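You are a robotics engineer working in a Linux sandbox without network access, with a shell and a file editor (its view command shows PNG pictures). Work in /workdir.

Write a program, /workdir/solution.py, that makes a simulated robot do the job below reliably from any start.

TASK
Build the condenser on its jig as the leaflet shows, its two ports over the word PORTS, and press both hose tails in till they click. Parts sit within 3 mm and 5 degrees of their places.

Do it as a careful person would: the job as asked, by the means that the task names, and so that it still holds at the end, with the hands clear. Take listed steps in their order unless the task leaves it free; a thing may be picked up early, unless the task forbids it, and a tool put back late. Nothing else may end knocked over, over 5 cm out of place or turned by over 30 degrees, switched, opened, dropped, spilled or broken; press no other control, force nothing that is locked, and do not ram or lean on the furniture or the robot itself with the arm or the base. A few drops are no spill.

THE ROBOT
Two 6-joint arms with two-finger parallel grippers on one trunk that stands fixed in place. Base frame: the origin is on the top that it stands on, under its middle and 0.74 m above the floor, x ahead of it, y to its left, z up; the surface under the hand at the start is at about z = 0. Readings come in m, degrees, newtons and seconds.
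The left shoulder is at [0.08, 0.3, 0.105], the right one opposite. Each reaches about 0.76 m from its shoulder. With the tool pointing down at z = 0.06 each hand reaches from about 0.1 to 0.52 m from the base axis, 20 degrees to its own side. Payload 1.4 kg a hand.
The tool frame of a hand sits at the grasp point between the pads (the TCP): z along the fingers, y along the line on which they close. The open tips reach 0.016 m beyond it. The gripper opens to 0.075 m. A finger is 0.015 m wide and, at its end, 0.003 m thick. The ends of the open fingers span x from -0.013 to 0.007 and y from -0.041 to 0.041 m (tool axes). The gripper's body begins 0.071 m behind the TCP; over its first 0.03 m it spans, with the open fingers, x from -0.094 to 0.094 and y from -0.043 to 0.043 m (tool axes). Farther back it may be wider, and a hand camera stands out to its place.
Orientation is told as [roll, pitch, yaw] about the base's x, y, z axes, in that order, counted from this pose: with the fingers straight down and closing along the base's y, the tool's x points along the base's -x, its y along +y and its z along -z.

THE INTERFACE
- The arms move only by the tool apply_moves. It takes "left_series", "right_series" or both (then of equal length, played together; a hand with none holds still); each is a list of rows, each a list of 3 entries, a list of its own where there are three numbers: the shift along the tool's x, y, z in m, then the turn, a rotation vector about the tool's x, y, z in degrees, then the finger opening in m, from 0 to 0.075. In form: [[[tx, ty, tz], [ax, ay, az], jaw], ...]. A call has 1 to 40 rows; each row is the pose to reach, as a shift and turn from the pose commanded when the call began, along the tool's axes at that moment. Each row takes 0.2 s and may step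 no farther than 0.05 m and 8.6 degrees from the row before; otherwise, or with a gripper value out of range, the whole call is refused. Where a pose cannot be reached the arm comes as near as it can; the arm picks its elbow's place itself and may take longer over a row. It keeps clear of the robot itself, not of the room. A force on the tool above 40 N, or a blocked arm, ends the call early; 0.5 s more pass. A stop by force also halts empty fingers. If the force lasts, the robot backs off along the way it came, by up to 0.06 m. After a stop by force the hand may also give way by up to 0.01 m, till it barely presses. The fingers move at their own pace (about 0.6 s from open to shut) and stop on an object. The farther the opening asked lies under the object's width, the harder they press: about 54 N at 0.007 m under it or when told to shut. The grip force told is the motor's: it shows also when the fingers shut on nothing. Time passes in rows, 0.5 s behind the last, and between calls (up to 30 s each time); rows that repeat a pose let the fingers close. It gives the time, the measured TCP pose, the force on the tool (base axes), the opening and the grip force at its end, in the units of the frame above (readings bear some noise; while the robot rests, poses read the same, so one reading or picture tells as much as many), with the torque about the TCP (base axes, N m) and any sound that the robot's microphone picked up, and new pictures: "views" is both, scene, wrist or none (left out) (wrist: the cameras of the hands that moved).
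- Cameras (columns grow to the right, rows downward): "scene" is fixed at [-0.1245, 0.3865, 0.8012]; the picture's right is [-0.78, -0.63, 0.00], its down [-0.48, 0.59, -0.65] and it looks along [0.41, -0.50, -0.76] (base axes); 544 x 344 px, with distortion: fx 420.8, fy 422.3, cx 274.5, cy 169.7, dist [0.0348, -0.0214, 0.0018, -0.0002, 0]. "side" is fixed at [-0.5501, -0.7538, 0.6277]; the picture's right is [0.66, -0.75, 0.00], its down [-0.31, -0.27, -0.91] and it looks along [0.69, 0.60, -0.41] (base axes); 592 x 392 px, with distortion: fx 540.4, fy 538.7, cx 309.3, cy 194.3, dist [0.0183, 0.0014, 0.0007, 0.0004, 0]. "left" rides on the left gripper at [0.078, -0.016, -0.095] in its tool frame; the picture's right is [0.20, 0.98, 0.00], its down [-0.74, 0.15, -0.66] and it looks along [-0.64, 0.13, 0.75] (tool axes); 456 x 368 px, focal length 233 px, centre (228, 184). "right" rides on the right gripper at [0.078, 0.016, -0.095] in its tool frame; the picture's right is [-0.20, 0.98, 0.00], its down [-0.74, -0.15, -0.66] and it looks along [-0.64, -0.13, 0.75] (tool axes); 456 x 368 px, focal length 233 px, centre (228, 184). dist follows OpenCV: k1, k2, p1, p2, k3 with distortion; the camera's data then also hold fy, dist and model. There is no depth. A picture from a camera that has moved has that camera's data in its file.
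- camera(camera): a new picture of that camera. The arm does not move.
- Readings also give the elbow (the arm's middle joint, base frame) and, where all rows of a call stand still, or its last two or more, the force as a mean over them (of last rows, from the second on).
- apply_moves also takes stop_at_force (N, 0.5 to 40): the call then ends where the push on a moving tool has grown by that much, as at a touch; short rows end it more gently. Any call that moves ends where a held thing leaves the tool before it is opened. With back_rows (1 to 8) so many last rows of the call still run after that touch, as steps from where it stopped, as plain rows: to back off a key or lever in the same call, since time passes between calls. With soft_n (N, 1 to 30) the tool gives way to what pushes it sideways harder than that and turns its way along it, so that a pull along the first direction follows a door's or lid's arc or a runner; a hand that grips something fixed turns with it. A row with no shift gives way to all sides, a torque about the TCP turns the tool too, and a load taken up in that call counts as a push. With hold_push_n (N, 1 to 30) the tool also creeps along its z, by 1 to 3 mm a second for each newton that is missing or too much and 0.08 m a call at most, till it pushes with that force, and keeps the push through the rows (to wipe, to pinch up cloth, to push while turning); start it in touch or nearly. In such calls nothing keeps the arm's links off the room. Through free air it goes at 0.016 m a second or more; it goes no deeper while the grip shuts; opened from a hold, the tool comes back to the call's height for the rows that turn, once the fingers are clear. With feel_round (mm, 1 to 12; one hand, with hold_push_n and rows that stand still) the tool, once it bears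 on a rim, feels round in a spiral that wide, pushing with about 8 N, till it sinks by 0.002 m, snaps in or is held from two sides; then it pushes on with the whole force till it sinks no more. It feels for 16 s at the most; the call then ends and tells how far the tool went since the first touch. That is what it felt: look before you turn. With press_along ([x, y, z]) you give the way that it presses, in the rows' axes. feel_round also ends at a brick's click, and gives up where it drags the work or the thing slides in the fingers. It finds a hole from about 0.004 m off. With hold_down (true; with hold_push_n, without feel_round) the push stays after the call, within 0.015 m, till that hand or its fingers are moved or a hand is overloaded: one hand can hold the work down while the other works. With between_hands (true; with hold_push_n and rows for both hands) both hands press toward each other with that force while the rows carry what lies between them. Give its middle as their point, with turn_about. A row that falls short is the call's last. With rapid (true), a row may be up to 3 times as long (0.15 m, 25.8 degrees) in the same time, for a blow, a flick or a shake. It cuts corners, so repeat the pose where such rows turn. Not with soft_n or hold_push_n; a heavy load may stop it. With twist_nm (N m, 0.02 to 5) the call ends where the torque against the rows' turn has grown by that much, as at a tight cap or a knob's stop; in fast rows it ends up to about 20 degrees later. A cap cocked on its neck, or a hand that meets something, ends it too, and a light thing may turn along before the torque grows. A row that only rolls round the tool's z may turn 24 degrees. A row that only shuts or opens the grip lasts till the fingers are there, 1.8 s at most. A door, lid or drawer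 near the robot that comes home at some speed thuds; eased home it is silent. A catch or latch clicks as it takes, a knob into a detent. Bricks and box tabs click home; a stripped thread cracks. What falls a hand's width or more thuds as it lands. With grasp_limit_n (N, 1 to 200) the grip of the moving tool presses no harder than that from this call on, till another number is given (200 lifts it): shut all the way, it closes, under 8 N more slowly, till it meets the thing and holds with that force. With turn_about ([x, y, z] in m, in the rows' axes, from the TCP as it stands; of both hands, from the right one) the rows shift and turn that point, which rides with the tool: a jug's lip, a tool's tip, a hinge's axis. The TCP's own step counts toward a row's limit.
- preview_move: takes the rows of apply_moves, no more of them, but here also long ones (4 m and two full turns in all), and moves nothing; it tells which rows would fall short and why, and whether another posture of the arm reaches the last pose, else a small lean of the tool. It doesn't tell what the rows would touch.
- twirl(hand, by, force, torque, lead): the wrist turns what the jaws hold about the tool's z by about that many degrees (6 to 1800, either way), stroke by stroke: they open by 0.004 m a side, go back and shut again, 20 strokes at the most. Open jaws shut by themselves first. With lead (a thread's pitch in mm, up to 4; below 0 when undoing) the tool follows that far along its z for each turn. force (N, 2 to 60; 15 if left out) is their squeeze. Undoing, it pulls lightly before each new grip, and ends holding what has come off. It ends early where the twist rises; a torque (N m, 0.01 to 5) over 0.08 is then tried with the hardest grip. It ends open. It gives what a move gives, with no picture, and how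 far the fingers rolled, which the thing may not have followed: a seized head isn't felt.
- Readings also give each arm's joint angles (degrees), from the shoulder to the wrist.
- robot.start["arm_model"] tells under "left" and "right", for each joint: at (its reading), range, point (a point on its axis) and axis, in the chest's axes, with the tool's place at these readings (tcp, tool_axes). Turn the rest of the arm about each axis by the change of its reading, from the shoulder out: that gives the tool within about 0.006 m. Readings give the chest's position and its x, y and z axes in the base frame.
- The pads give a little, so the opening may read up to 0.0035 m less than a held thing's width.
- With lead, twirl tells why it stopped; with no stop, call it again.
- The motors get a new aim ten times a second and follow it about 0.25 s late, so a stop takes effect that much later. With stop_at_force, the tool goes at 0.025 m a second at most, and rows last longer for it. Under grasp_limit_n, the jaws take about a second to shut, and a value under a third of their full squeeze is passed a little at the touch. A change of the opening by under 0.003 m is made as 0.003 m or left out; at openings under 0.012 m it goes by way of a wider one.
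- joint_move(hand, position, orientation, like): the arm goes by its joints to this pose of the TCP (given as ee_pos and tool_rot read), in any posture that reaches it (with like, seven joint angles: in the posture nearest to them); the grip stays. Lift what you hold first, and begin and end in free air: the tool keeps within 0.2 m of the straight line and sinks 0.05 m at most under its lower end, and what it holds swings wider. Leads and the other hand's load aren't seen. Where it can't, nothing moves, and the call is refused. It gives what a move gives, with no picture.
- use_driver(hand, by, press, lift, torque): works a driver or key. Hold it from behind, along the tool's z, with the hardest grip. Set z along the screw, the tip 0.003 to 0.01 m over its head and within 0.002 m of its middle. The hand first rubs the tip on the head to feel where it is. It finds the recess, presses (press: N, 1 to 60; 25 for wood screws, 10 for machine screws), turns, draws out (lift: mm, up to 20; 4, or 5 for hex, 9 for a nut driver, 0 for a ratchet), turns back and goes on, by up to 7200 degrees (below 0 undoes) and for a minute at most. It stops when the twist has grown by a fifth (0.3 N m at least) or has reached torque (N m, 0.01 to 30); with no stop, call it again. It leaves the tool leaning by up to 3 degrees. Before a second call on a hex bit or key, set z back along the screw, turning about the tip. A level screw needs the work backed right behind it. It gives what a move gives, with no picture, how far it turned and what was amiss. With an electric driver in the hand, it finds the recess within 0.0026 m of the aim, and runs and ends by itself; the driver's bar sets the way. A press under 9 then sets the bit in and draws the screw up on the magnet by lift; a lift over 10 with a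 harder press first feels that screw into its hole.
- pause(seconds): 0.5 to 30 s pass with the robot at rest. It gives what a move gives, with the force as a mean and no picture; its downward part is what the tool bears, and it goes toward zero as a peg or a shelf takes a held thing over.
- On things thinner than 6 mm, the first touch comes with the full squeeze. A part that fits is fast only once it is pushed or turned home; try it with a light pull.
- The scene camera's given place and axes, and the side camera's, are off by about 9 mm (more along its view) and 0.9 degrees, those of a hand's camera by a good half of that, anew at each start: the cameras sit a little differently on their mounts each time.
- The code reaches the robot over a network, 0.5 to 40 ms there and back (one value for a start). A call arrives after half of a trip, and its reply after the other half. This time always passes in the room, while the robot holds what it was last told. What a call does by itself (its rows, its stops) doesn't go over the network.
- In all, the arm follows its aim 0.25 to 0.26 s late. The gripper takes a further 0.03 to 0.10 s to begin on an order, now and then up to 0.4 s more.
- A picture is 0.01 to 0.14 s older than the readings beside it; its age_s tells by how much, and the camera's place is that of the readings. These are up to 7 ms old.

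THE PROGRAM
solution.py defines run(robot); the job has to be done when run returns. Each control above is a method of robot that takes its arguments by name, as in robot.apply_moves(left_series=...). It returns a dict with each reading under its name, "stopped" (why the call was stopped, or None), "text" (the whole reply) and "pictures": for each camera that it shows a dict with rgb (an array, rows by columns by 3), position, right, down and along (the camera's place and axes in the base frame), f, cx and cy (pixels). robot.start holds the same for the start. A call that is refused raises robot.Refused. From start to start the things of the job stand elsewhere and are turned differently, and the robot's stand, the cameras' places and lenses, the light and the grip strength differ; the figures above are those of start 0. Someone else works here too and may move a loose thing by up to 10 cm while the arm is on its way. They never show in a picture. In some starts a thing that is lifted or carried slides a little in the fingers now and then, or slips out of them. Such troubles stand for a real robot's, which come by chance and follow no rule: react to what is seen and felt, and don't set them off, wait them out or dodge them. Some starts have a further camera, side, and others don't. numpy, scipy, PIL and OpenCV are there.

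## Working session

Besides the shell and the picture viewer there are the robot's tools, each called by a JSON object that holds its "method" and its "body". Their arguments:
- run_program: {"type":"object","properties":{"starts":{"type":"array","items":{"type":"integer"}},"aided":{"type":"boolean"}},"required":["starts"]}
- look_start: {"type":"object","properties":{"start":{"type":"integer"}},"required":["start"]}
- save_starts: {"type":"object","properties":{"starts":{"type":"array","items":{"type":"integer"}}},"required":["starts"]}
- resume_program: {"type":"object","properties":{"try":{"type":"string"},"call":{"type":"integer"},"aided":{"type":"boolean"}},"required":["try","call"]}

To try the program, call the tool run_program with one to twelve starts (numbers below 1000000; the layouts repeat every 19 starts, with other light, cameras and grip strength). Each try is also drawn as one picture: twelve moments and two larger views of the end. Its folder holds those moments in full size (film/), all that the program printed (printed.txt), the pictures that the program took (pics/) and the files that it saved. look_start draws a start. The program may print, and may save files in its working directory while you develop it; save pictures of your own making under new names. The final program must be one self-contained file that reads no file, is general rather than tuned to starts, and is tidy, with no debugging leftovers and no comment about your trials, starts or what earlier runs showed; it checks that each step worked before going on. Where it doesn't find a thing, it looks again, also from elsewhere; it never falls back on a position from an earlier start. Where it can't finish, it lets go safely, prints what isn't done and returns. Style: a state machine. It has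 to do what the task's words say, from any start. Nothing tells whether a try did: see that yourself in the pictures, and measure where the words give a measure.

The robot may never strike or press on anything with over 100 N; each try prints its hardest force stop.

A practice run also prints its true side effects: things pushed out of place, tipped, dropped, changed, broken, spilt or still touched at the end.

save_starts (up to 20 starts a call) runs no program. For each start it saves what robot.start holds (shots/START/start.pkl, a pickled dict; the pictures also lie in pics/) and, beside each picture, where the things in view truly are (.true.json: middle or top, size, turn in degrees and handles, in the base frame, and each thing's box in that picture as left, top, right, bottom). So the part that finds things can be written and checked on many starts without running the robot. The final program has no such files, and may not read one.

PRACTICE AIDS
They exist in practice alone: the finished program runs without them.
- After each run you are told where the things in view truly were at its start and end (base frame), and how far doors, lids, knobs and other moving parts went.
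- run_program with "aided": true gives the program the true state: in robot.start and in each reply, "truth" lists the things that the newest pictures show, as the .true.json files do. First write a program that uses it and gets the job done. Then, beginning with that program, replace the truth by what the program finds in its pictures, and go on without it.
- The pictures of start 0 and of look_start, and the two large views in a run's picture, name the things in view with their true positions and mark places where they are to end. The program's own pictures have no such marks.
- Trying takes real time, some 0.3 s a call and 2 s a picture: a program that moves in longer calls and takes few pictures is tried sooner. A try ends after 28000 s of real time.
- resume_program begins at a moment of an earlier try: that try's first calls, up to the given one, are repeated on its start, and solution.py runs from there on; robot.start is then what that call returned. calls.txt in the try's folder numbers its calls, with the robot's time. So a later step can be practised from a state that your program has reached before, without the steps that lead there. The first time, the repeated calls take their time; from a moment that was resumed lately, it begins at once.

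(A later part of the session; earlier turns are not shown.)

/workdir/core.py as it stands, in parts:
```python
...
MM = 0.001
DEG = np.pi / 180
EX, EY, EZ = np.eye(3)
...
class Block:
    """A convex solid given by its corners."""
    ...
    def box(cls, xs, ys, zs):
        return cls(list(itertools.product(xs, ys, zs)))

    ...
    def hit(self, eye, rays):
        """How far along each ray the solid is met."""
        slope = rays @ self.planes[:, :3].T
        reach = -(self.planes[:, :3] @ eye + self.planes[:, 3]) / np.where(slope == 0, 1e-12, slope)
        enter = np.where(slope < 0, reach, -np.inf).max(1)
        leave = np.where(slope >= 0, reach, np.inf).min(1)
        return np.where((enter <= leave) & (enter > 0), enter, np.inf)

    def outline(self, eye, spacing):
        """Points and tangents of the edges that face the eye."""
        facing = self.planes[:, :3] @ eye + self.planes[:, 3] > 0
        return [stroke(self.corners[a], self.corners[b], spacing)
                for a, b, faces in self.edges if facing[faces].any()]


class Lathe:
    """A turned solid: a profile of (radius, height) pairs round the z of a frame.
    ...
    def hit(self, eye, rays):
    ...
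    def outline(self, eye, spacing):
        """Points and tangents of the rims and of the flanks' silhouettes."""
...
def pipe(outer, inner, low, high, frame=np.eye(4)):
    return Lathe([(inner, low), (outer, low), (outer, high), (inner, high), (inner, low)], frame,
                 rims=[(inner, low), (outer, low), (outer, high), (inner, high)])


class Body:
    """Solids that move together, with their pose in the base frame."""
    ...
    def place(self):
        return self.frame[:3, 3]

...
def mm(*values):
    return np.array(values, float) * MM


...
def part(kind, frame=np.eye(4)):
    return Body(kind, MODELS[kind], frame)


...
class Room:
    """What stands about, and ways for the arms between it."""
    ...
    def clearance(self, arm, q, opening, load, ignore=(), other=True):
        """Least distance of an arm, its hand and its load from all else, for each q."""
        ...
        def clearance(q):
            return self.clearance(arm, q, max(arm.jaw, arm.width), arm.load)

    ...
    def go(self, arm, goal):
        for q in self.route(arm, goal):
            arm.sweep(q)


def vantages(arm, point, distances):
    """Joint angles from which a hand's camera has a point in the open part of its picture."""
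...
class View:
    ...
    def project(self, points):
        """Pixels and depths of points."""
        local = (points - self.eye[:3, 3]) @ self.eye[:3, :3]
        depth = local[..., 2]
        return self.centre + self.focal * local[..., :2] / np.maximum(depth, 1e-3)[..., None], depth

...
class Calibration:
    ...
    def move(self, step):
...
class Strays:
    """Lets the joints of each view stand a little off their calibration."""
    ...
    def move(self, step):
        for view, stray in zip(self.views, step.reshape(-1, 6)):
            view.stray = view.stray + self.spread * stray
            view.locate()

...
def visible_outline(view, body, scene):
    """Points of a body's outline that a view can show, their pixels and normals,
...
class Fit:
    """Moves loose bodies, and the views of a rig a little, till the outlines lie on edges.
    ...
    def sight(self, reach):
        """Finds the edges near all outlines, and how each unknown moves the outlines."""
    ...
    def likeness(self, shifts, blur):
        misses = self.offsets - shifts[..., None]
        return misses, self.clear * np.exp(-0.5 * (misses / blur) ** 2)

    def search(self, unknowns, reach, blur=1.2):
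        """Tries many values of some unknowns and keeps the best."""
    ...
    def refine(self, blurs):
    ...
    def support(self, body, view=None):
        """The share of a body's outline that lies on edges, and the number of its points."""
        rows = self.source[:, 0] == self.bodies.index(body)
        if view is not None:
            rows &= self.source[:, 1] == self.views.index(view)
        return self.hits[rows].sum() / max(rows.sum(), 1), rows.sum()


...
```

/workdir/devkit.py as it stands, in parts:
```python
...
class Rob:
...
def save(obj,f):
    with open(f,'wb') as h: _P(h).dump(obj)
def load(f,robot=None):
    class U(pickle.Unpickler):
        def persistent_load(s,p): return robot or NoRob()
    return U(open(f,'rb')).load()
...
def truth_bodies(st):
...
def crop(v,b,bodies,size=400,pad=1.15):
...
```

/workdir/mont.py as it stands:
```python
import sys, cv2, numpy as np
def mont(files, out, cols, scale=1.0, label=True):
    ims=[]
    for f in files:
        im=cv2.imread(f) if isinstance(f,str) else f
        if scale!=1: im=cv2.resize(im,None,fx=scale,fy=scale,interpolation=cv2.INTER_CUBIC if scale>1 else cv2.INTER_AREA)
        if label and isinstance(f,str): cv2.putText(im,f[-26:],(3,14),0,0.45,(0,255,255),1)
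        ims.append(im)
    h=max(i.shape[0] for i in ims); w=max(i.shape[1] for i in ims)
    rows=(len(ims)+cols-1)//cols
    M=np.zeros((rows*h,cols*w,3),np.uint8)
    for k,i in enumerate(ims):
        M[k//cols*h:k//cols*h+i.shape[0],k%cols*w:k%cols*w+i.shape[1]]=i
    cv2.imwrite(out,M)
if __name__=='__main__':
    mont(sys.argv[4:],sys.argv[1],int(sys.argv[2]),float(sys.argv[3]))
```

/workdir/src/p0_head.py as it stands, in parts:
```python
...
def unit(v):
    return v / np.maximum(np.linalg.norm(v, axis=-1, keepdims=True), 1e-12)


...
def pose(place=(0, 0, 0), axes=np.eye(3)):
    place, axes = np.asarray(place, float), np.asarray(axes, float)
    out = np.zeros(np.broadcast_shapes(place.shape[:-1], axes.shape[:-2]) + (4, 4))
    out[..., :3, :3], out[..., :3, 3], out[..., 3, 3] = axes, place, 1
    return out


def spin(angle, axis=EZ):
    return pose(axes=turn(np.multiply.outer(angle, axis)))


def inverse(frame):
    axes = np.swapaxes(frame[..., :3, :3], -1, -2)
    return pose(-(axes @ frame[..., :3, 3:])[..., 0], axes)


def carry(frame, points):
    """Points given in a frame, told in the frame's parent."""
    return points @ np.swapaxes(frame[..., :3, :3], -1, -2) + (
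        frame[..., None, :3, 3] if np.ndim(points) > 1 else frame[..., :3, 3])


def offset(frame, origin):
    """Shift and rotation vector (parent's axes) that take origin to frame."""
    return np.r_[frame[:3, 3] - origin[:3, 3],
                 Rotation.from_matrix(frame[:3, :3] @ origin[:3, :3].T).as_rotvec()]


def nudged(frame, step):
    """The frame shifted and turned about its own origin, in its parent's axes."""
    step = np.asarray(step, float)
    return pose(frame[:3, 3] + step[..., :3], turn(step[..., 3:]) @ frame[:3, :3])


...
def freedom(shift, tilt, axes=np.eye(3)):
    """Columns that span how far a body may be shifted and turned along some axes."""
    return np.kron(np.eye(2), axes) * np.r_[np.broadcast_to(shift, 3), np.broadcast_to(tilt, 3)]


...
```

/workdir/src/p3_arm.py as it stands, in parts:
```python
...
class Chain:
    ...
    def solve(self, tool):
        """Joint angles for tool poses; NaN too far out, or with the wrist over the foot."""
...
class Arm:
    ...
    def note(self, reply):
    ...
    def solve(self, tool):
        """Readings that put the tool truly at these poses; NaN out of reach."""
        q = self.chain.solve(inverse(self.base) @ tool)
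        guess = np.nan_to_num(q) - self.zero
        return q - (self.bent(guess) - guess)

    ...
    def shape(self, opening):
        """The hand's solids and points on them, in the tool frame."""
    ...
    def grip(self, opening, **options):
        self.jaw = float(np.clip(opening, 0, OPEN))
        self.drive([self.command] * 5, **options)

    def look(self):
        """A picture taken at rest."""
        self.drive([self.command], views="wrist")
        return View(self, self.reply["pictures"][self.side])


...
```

View /workdir/v/a.png

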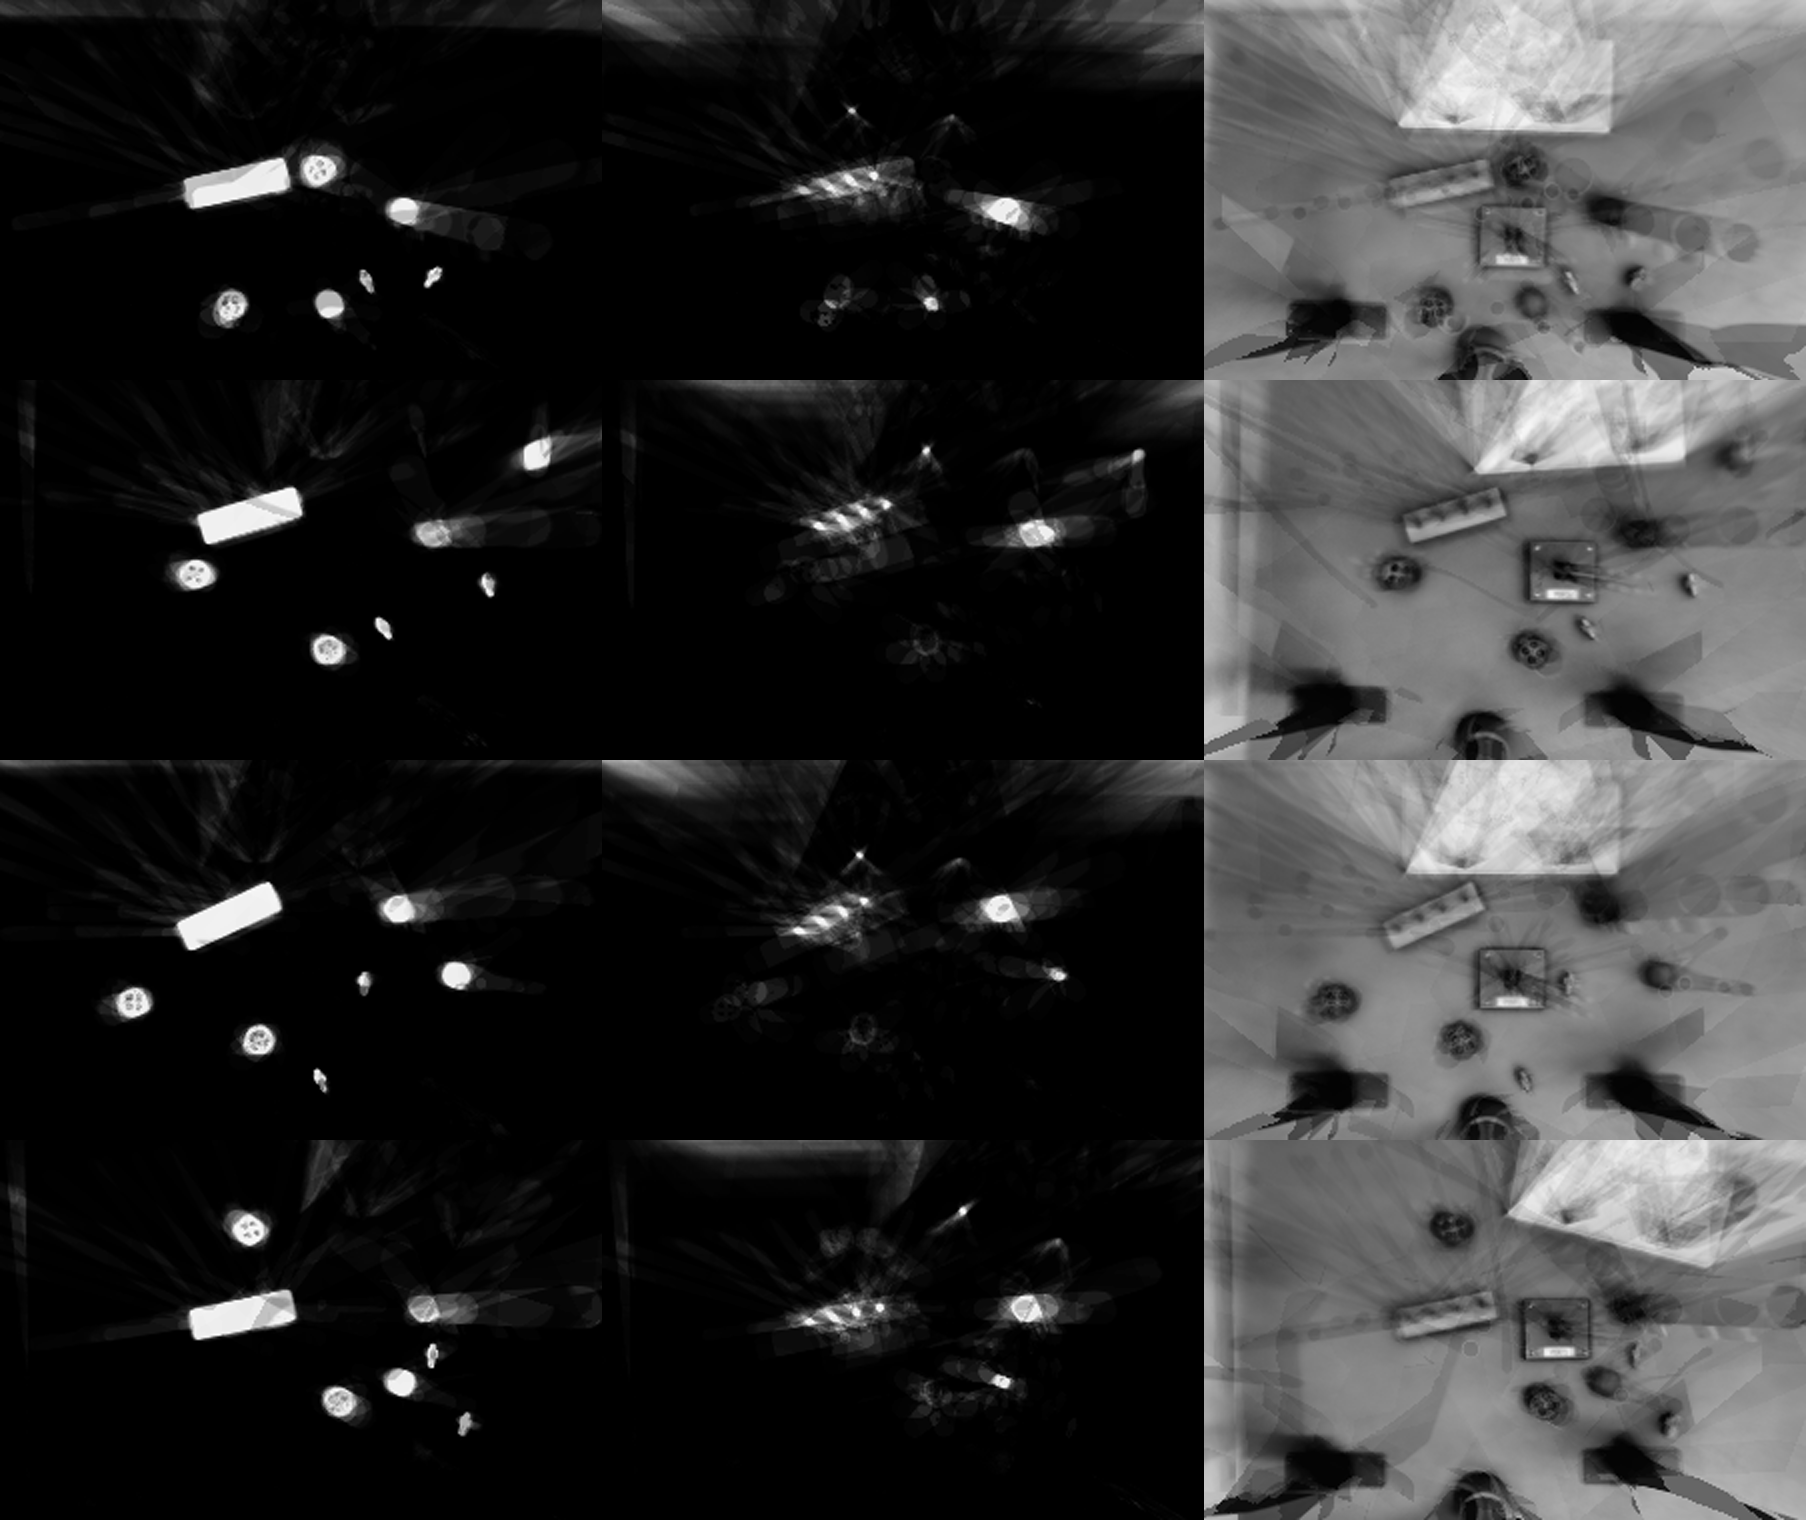

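```bash
cd /workdir && cat > t13.py <<'E'
from devkit import *
cal=load('runs/007_start0/cal.pkl'); views=cal.views
B=truth_bodies(0)+[part('jig',pose([0.245,-0.055,0])@spin(np.pi))]
for b in B:
    f=Fit(Strays(views,0.01),{b:freedom([8*MM,8*MM,3*MM],[0,0,3*DEG])},scene=B).run(14)
for b in B: b.frame[2,3]={'tube':0.016,'tail':0.0095}.get(b.kind,0)
for r in (8,4):
    t=time.time(); f=Fit(cal,{b:freedom([2*MM,2*MM,0],[0,0,2*DEG]) for b in B if b.kind not in('leaflet','cone','jig')},scene=B); f.sight(r); f.refine([4,3,2,2,1.5,1,1,1,.7,.7,.5,.5][-r-4:]); print(time.time()-t)
for b in B:
    if b.kind in('leaflet','cone','jig'): Fit(Strays(views,0.01),{b:freedom([4*MM,4*MM,0],[0,0,3*DEG])},scene=B).run(8)
for b,t in zip(B,truth_bodies(0)): print(b.kind,b.place,offset(b.frame,t.frame)[[0,1,5]]*[1000,1000,57.3],np.round(f.support(b),2) if b in f.bodies else '')
for a in cal.arms: print(offset(a.base@pose(a.chain.points[0]),pose(a.chain.points[0]))*np.r_[[1000]*3,[57.3]*3],np.degrees(a.zero),offset(a.mount,a.told_mount)*np.r_[[1000]*3,[57.3]*3],np.degrees(a.give))
save((cal,B),'v/w0.pkl')
E
python3 t13.py; cat > solution.py <<'E'
import sys; sys.path.insert(0,'/workdir')
from devkit import *
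PARK=np.array([0,-3,83,70,90,0])*DEG
def run(robot):
    robot=Rob(robot)
    cal,B=load('/workdir/v/w0.pkl',robot); arms=cal.arms
    for a in arms: a.note(robot.start)
    room=Room(arms); room.things=B; shots=[]
    R,L=arms
    def pick(kind,y): return min([b for b in B if b.kind==kind],key=lambda b:abs(b.place[1]-y))
    plan=[(R,pick('jig',0),[0,0,0.035],0.16,7),(R,pick('jacket',0),[0.02,0,0.06],0.15,6),(R,pick('tail',-0.16),[0,0,-0.013],0.09,6),(R,pick('cone',0),[0,0,0.04],0.12,4),
          (L,pick('collar',0.1),[0,0,0.018],0.11,6),(L,pick('tube',0.17),[0,0,0.11],0.09,3)]
    for n,(a,b,c,d,count) in enumerate(plan):
        P=carry(b.frame,np.array(c)); q,eye=vantages(a,P,[d,d*1.2])
        l=(inverse(eye)@np.r_[P,1])[:,:3]; k=np.abs(l[:,0])<0.01; q,eye=q[k],eye[k]
        cl=np.concatenate([room.clearance(a,q[i:i+100],0.075,None) for i in range(0,len(q),100)]); q,eye=q[cl>0.018],eye[cl>0.018]
        ray=unit(P-eye[:,:3,3]); dist=np.linalg.norm(P-eye[:,:3,3],axis=1)
        free=np.array([min(o.hit(e[:3,3],r[None])[0] for o in B if o is not b)>x for e,r,x in zip(eye,ray,dist)]); q,ray,dist=q[free],ray[free],dist[free]
        sel=[np.argmin(ray[:,2]+dist)]
        while len(sel)<count: sel.append(np.argmin((ray@ray[sel].T).max(1)+dist))
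        a.grip(0.075)
        for k in sel:
            try: room.go(a,q[k])
            except Trouble as e: print(e); continue
            shots.append((B.index(b),a.look()))
        if n+1==len(plan) or plan[n+1][0] is not a: room.go(a,PARK)
    save((cal,B,shots),'close.pkl'); print(len(shots))
E
```

```text
1.1435072422027588
0.8849635124206543
tube [0.34 0.16 0.02] [10.27 -6.45 -0.  ] [  0.46 449.  ]
tube [0.35 0.11 0.02] [ 9.57 -6.23  0.  ] [  0.44 487.  ]
tube [0.36 0.07 0.02] [ 8.65 -6.56  0.  ] [  0.45 550.  ]
tube [0.37 0.02 0.02] [ 8.11 -7.22 -0.  ] [  0.49 730.  ]
collar [ 0.38 -0.08  0.  ] [ 6.28 -7.72 -0.82] [   0.39 1215.  ]
collar [0.11 0.1  0.  ] [ 8.76 -0.8  -1.39] [   0.39 1197.  ]
jacket [ 0.3  -0.25  0.  ] [ 0.48 -7.55 -1.86] [   0.43 1398.  ]
cone [ 0.11 -0.1   0.  ] [ 2.13 -1.45  0.  ] 
tail [ 0.17 -0.17  0.01] [ 0.06 -4.75 -1.88] [  0.34 438.  ]
tail [ 0.17 -0.31  0.01] [-4.56 -4.47 -0.6 ] [  0.35 500.  ]
board [0.35 0.09 0.  ] [ 9.58 -7.36 -0.86] [   0.6 1200. ]
leaflet [ 0.56 -0.04  0.  ] [  9.11 -14.2   -1.66] 
[ 1.68 -0.31 -0.86  0.07 -1.21 -0.49] [-0.76  0.49 -0.72  0.93  0.84 -0.05] [-6.68 -2.77  8.12 -0.1   0.61  0.03] [0.   0.1  0.06 0.18 0.71 0.1 ]
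[-6.12  2.9   3.98 -0.01 -0.11 -0.62] [ 0.64  0.04 -1.03 -4.04 -1.2  -1.84] [ 6.72  0.52 -9.02  0.31 -0.37  0.05] [0.   0.07 0.05 0.16 0.92 0.1 ]
```

{"method": "resume_program", "body": {"try": "007_start0", "call": 62}}

```text
start 0: the program ran to its end; ended at 475 s after 103 calls; force stops 0; side effects: none; picture: runs/008_start0/film.png
truly, at the start (base frame, m): vapour tube middle [0.326, 0.166, 0.076], turned -77.0 degrees; vapour tube middle [0.337, 0.119, 0.076], turned -77.0 degrees; vapour tube middle [0.348, 0.072, 0.076], turned -77.0 degrees; vapour tube middle [0.359, 0.026, 0.076], turned -77.0 degrees; drilled collar middle [0.373, -0.068, 0.016], turned 119.0 degrees; drilled collar middle [0.098, 0.101, 0.016], turned -172.0 degrees; water jacket middle [0.286, -0.241, 0.053], turned -86.0 degrees; copper cone middle [0.106, -0.096, 0.033], turned 105.0 degrees; brass hose tail middle [0.154, -0.169, 0.01], turned 27.0 degrees; brass hose tail middle [0.165, -0.301, 0.01], turned -33.0 degrees; peg board middle [0.342, 0.096, 0.021], turned -77.0 degrees; leaflet middle [0.551, -0.027, 0.133], turned -90.0 degrees
truly, at the end (base frame, m): vapour tube middle [0.326, 0.166, 0.076], turned -77.0 degrees; vapour tube middle [0.337, 0.119, 0.076], turned -77.0 degrees; vapour tube middle [0.348, 0.072, 0.076], turned -77.0 degrees; vapour tube middle [0.359, 0.026, 0.076], turned -77.0 degrees; drilled collar middle [0.373, -0.068, 0.016], turned 119.0 degrees; drilled collar middle [0.098, 0.101, 0.016], turned -172.0 degrees; water jacket middle [0.286, -0.241, 0.053], turned -86.0 degrees; copper cone middle [0.106, -0.096, 0.033], turned 105.0 degrees; brass hose tail middle [0.154, -0.169, 0.01], turned 27.0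 degrees; brass hose tail middle [0.165, -0.301, 0.01], turned -33.0 degrees; peg board middle [0.342, 0.096, 0.021], turned -77.0 degrees; leaflet middle [0.551, -0.027, 0.133], turned -90.0 degrees
the right arm was stopped on its way
the right arm was stopped on its way
the right arm has no free way
the right arm has no free way
the right arm has no free way
the right arm has no free way
the right arm has no free way
the right arm has no free way
the left arm was stopped on its way
23
```

```bash
cd /workdir && tail -n +62 runs/008_start0/calls.txt | cut -c1-260 | grep -v "views" | head -50; cat > t14.py <<'E'
from devkit import *
from mont import mont
cal,B,shots=load('runs/008_start0/close.pkl')
ims=[crop(v,B[k],[B[k]],330,1.0) for k,v in shots]
mont(ims,'v/a.png',6,1); print([np.degrees(v.q).round().tolist() for k,v in shots])
E
python3 t14.py
```

```text
62 139.7 s apply_moves
63 143.4 s apply_moves
64 149.4 s apply_moves
65 150.9 s apply_moves
66 151.7 s apply_moves
67 154.6 s apply_moves
68 160.1 s apply_moves
69 160.8 s apply_moves
70 166.3 s apply_moves
71 170.5 s apply_moves
72 171.2 s apply_moves
73 180.8 s apply_moves
74 181.8 s apply_moves
75 183.3 s apply_moves
76 184.1 s apply_moves
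77 187.1 s apply_moves
78 189.8 s apply_moves
79 190.6 s apply_moves
80 194.2 s apply_moves
81 197.1 s apply_moves
82 197.9 s apply_moves
83 201.6 s apply_moves
84 204.9 s apply_moves
85 206.5 s apply_moves
86 207.2 s apply_moves
87 210.1 s apply_moves
88 215.8 s apply_moves
89 222.0 s apply_moves
90 224.1 s apply_moves
91 224.9 s apply_moves
92 228.9 s apply_moves
93 234.7 s apply_moves
94 237.0 s apply_moves
95 238.4 s apply_moves
96 241.4 s apply_moves
97 243.1 s apply_moves
98 248.9 s apply_moves
99 250.2 s apply_moves
100 251.0 s apply_moves
101 259.4 s apply_moves
102 261.7 s apply_moves
103 262.5 s apply_moves
104 273.8 s apply_moves
105 276.2 s apply_moves
106 278.2 s apply_moves
107 282.1 s apply_moves
108 288.5 s apply_moves
109 295.8 s apply_moves
110 296.6 s apply_moves
111 300.3 s apply_moves
[[27.0, -1.0, 119.0, 60.0, 69.0, 95.0], [25.0, -43.0, 167.0, -6.0, 48.0, -3.0], [84.0, 26.0, 94.0, 83.0, 143.0, 78.0], [37.0, -15.0, 128.0, 52.0, 51.0, -113.0], [80.0, 3.0, 115.0, 49.0, 122.0, -11.0], [62.0, 13.0, 94.0, 80.0, 115.0, 95.0], [18.0, 4.0, 126.0, 37.0, 38.0, 2.0], [-19.0, -24.0, 132.0, 70.0, 74.0, 99.0], [-36.0, -0.0, 129.0, 83.0, 26.0, -110.0], [41.0, -8.0, 112.0, 83.0, 125.0, 90.0], [-37.0, 11.0, 125.0, 82.0, 59.0, 85.0], [59.0, -25.0, 144.0, 52.0, 114.0, 60.0], [32.0, -27.0, 150.0, 57.0, 42.0, -102.0], [32.0, -51.0, 158.0, 45.0, 49.0, -61.0], [87.0, 5.0, 109.0, 79.0, 114.0, 69.0], [76.0, 12.0, 113.0, 62.0, 92.0, -7.0], [51.0, 9.0, 123.0, 77.0, 37.0, -101.0], [98.0, -37.0, 157.0, 41.0, 148.0, 82.0], [66.0, 9.0, 116.0, 83.0, 108.0, 99.0], [75.0, -12.0, 136.0, 67.0, 65.0, -115.0], [49.0, -5.0, 122.0, 65.0, 105.0, -115.0], [1.0, -26.0, 168.0, -38.0, 75.0, 65.0], [6.0, 14.0, 96.0, 75.0, 23.0, -74.0]]
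```

View /workdir/v/a.png

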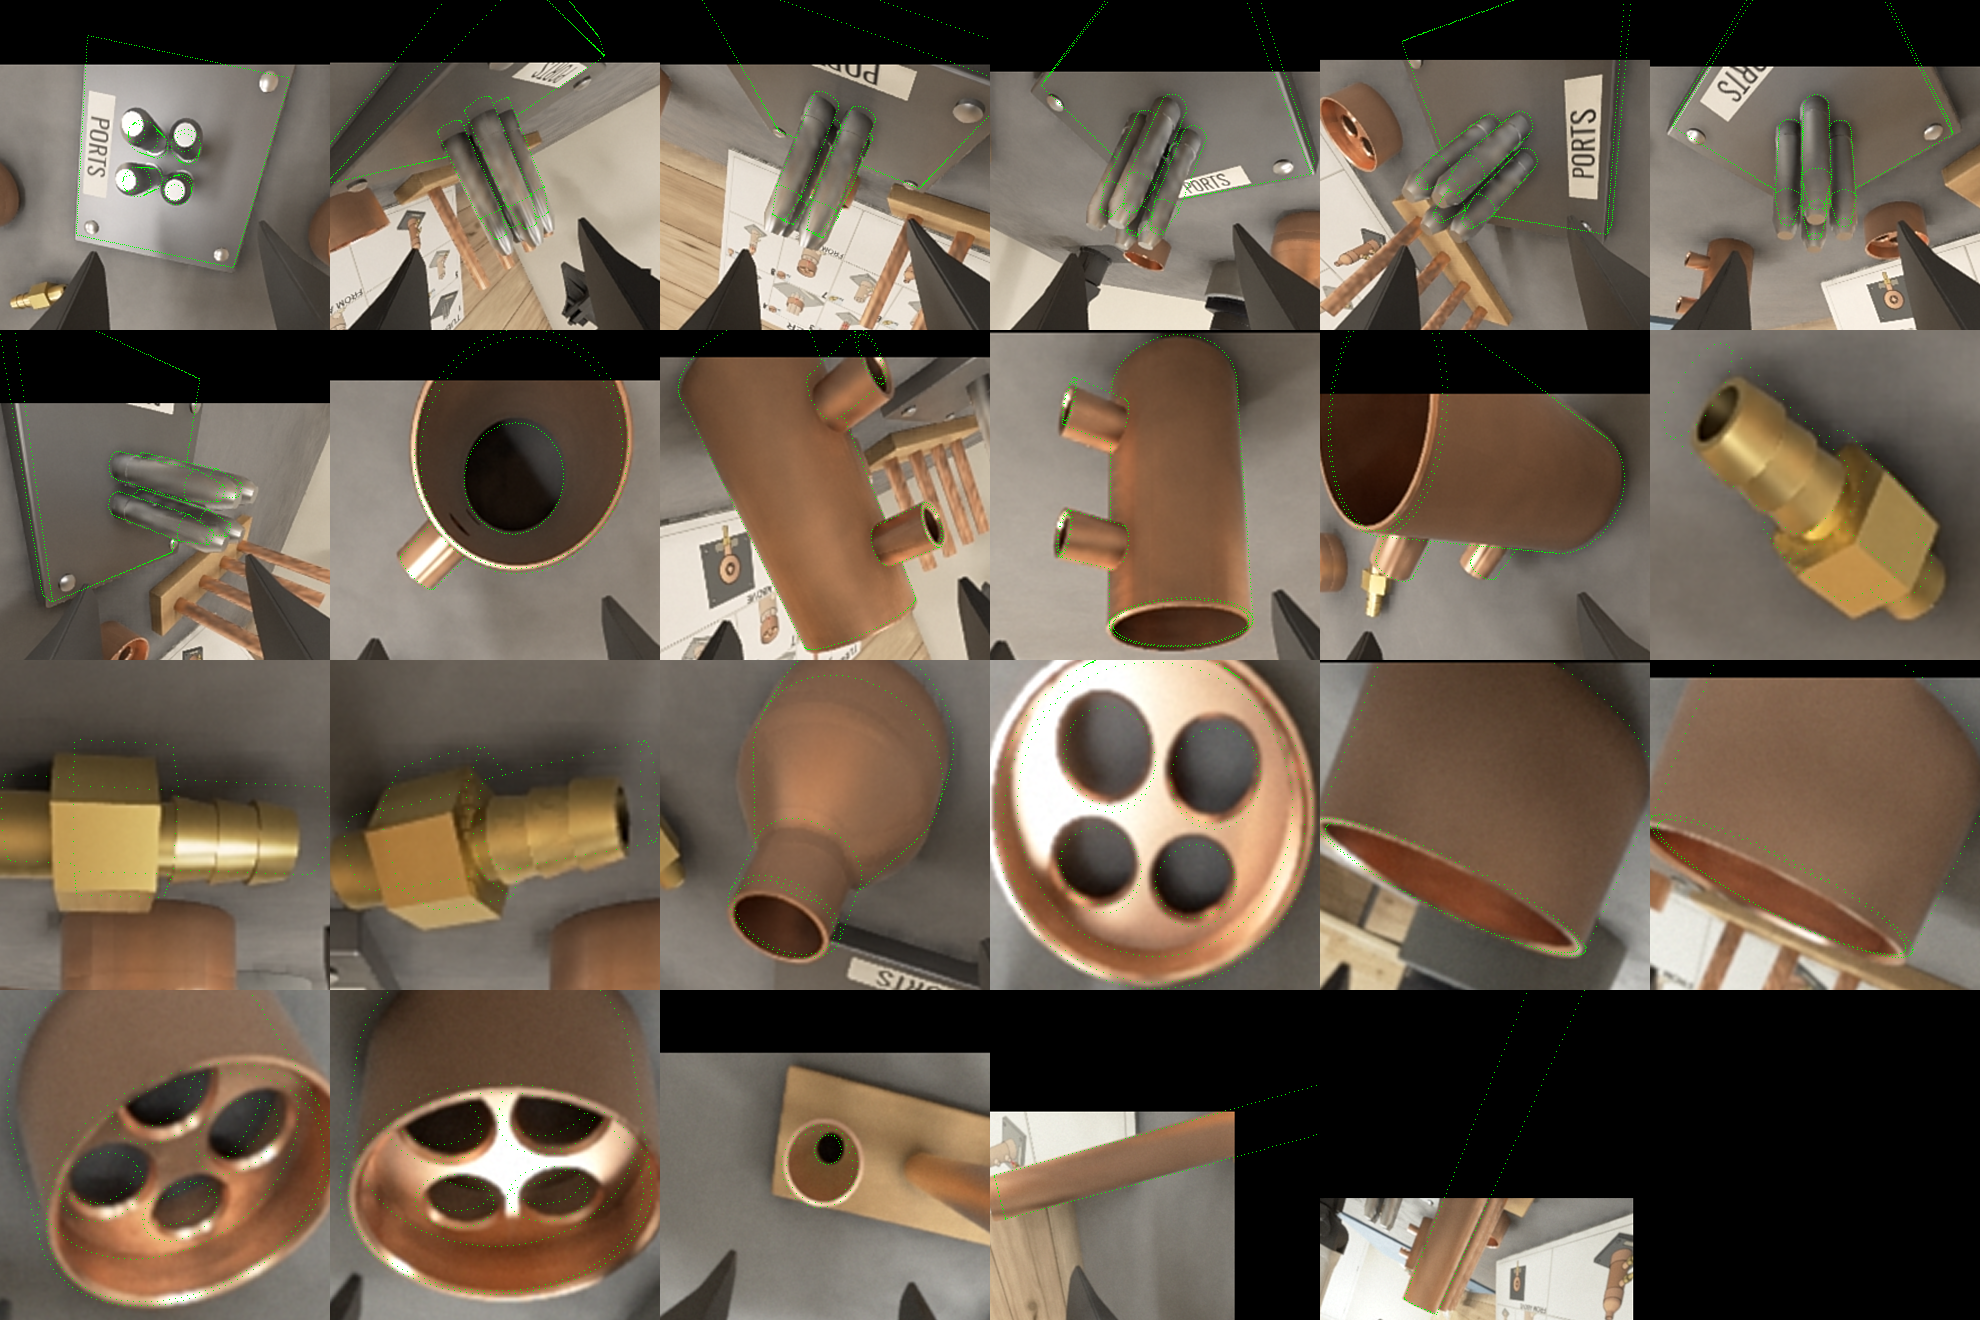

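```bash
cd /workdir && cat > dims.py <<'E'
from devkit import *
from mont import mont
def hexb(f,a,b): return Block(mm(*[(f/np.cos(30*DEG)*np.cos(t),f/np.cos(30*DEG)*np.sin(t),z) for t in np.arange(30,360,60)*DEG for z in (a,b)]))
def pins(p): return mm((1,1),(-1,1),(-1,-1),(1,-1))*p
MK={
'collar':(dict(ro=29,ri=27.5,h=31,zt=17,zb=14,p=10.3,rh=8.5,rc=9.3),lambda d:[pipe(*mm(d.ro,d.ri,0,d.h)),Lathe(mm((0,d.zb),(d.ri,d.zb),(d.ri,d.zt),(0,d.zt)),rims=mm((d.ri,d.zt)),holes=[(x,y,d.rh*MM) for x,y in pins(d.p)])],['h']),
'jacket':(dict(ro=27,ri=25.5,h=106,z1=26,z2=80,po=8,pi=6.5,pl=47),lambda d:[pipe(*mm(d.ro,d.ri,0,d.h))]+[pipe(*mm(d.po,d.pi,25.8,d.pl),pose(z*EZ)@spin(90*DEG,EY)) for z in mm(d.z1,d.z2)],['h']),
'tail':(dict(f=9.5,hl=14,sr=6,sl=11,br=6.3,bl=36,bi=4),lambda d:[hexb(d.f,-d.hl,0),Lathe(mm((d.sr,0),(d.sr,d.sl),(0,d.sl))),Lathe(mm((d.bi,-d.bl),(d.br-0.7,-d.bl),(d.br,-d.bl+6),(d.br,-d.hl)),rims=mm((d.bi,-d.bl),(d.br-0.7,-d.bl),(d.br,-d.hl)))],[]),
'cone':(dict(r=27,z1=18,z2=48,rn=13,h=66,ri=11.5),lambda d:[Lathe(mm((d.r,0),(d.r,d.z1),(d.rn,d.z2),(d.rn,d.h),(d.ri,d.h),(d.ri,d.z2)),rims=mm((d.r,0),(d.rn,d.h),(d.ri,d.h)))],['h']),
'tube':(dict(ro=8,ri=7),lambda d:[pipe(*mm(d.ro,d.ri,0,120))],[]),
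'jig':(dict(a=60,b=60,t=10,p=10.3,rs=7.5,zs=22,r=6.7,z1=66,z2=78,rt=3.5,lx=47,la=7.5,lb=27,s=50,sr=4),lambda d:[Block.box(mm(-d.a,d.a),mm(-d.b,d.b),mm(0,d.t)),Block.box(mm(d.lx-d.la,d.lx+d.la),mm(-d.lb,d.lb),mm(d.t-0.1,d.t+0.2))]+[Lathe(mm((d.rs,d.t),(d.rs,d.zs),(d.r,d.zs),(d.r,d.z1),(d.rt,d.z2),(0,d.z2)),pose((x,y,0)),rims=mm((d.rs,d.t),(d.rs,d.zs),(d.rt,d.z2))) for x,y in pins(d.p)]+[Lathe(mm((d.sr,d.t+0.8),(0,d.t+0.8)),pose((x,y,0))) for x,y in pins(d.s)],[]),
}
def fitdims(kind,frame,V,scene,rounds=8,stray=3):
    D,mk,fix=MK[kind]; D=dict(D); names=[k for k in D if k not in fix]; N=lambda D:types.SimpleNamespace(**D)
    b=Body(kind,mk(N(D)),frame); rig=Strays(V,stray); moved=None
    for v in V:
        f=Fit(Strays([v],5),{},marks=[b],scene=scene)
        if v.near: f.sight(16); f.search(np.arange(6),16,1.5); f.refine([2,1.5,1,1])
    for it in range(rounds):
        b.solids=mk(N(D)); f=Fit(rig,{b:freedom([2*MM,2*MM,0],[0,0,5*DEG])},scene=scene); reach=6 if it<3 else 3
        f.sight(reach); cols=[]
        alt=[Body(kind,mk(N({**D,k:D[k]+1e-4})),b.frame) for k in names]
        for v in V:
            P,px,n,_=visible_outline(v,b,f.scene)
            if len(P)<4: continue
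            e=v.eye[:3,3]; sp=2.5*np.linalg.norm(b.place-e)/v.focal
            c=[]
            for a in alt:
                Q=a.outline(e,sp)[0]; dd,i=cKDTree(Q).query(P); c.append(np.where(dd<1e-6,np.sum((v.project(Q[i])[0]-px)*n,1)/1e-4,0))
            cols.append(np.array(c).T)
        S=np.c_[f.slope,np.concatenate(cols)]; x=np.zeros(S.shape[1])
        for blur in ([2.5,2,1.5,1.5] if it<3 else [1,.8,.7,.6,.6]):
            m,l=f.likeness(S@x,blur); sh=l/(l.sum(1,keepdims=True)+0.15); w=0.3/blur**2
            H=w*(S.T*sh.sum(1))@S+np.eye(len(x)); x+=np.linalg.solve(H,w*(sh*m).sum(1)@S-x)
        n=len(f.step); b.frame=nudged(b.frame,f.loose[b]@x[:6]); rig.move(x[6:n])
        for k,dx in zip(names,x[n:]): D[k]+=dx
    print(kind,{k:round(float(v),2) for k,v in D.items()},np.round(f.likeness(S@x,.7)[1].max(1).mean(),2))
    b.solids=mk(N(D)); return b
if __name__=='__main__':
    cal,B,shots=load('runs/008_start0/close.pkl'); ims=[]
    for k in sorted({k for k,v in shots}):
        if B[k].kind not in sys.argv[1:]: continue
        V=[v for j,v in shots if j==k]
        for v in V: v.near=True
        for v in cal.views: v.near=False
        b=fitdims(B[k].kind,B[k].frame,V+cal.views,[o for o in B if o is not B[k]],stray=1)
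        ims+=[crop(v,b,[b],480,1.05 if b.kind!='jig' else 0.75) for v in V]
    mont(ims,'v/a.png',4,1)
E
python3 dims.py collar tail cone jacket tube
```

```text
tube {'ro': 7.87, 'ri': 6.83} 0.57
collar {'ro': 28.66, 'ri': 28.67, 'h': 31.0, 'zt': 15.43, 'zb': 15.54, 'p': 10.21, 'rh': 7.72, 'rc': 9.3} 0.44
jacket {'ro': 26.49, 'ri': 25.16, 'h': 106.0, 'z1': 28.24, 'z2': 78.57, 'po': 8.33, 'pi': 7.06, 'pl': 47.09} 0.57
cone {'r': 26.82, 'z1': 22.03, 'z2': 48.15, 'rn': 10.7, 'h': 66.0, 'ri': 10.6} 0.65
tail {'f': 9.68, 'hl': 14.34, 'sr': 5.96, 'sl': 11.28, 'br': 5.92, 'bl': 35.49, 'bi': 3.82} 0.5
```

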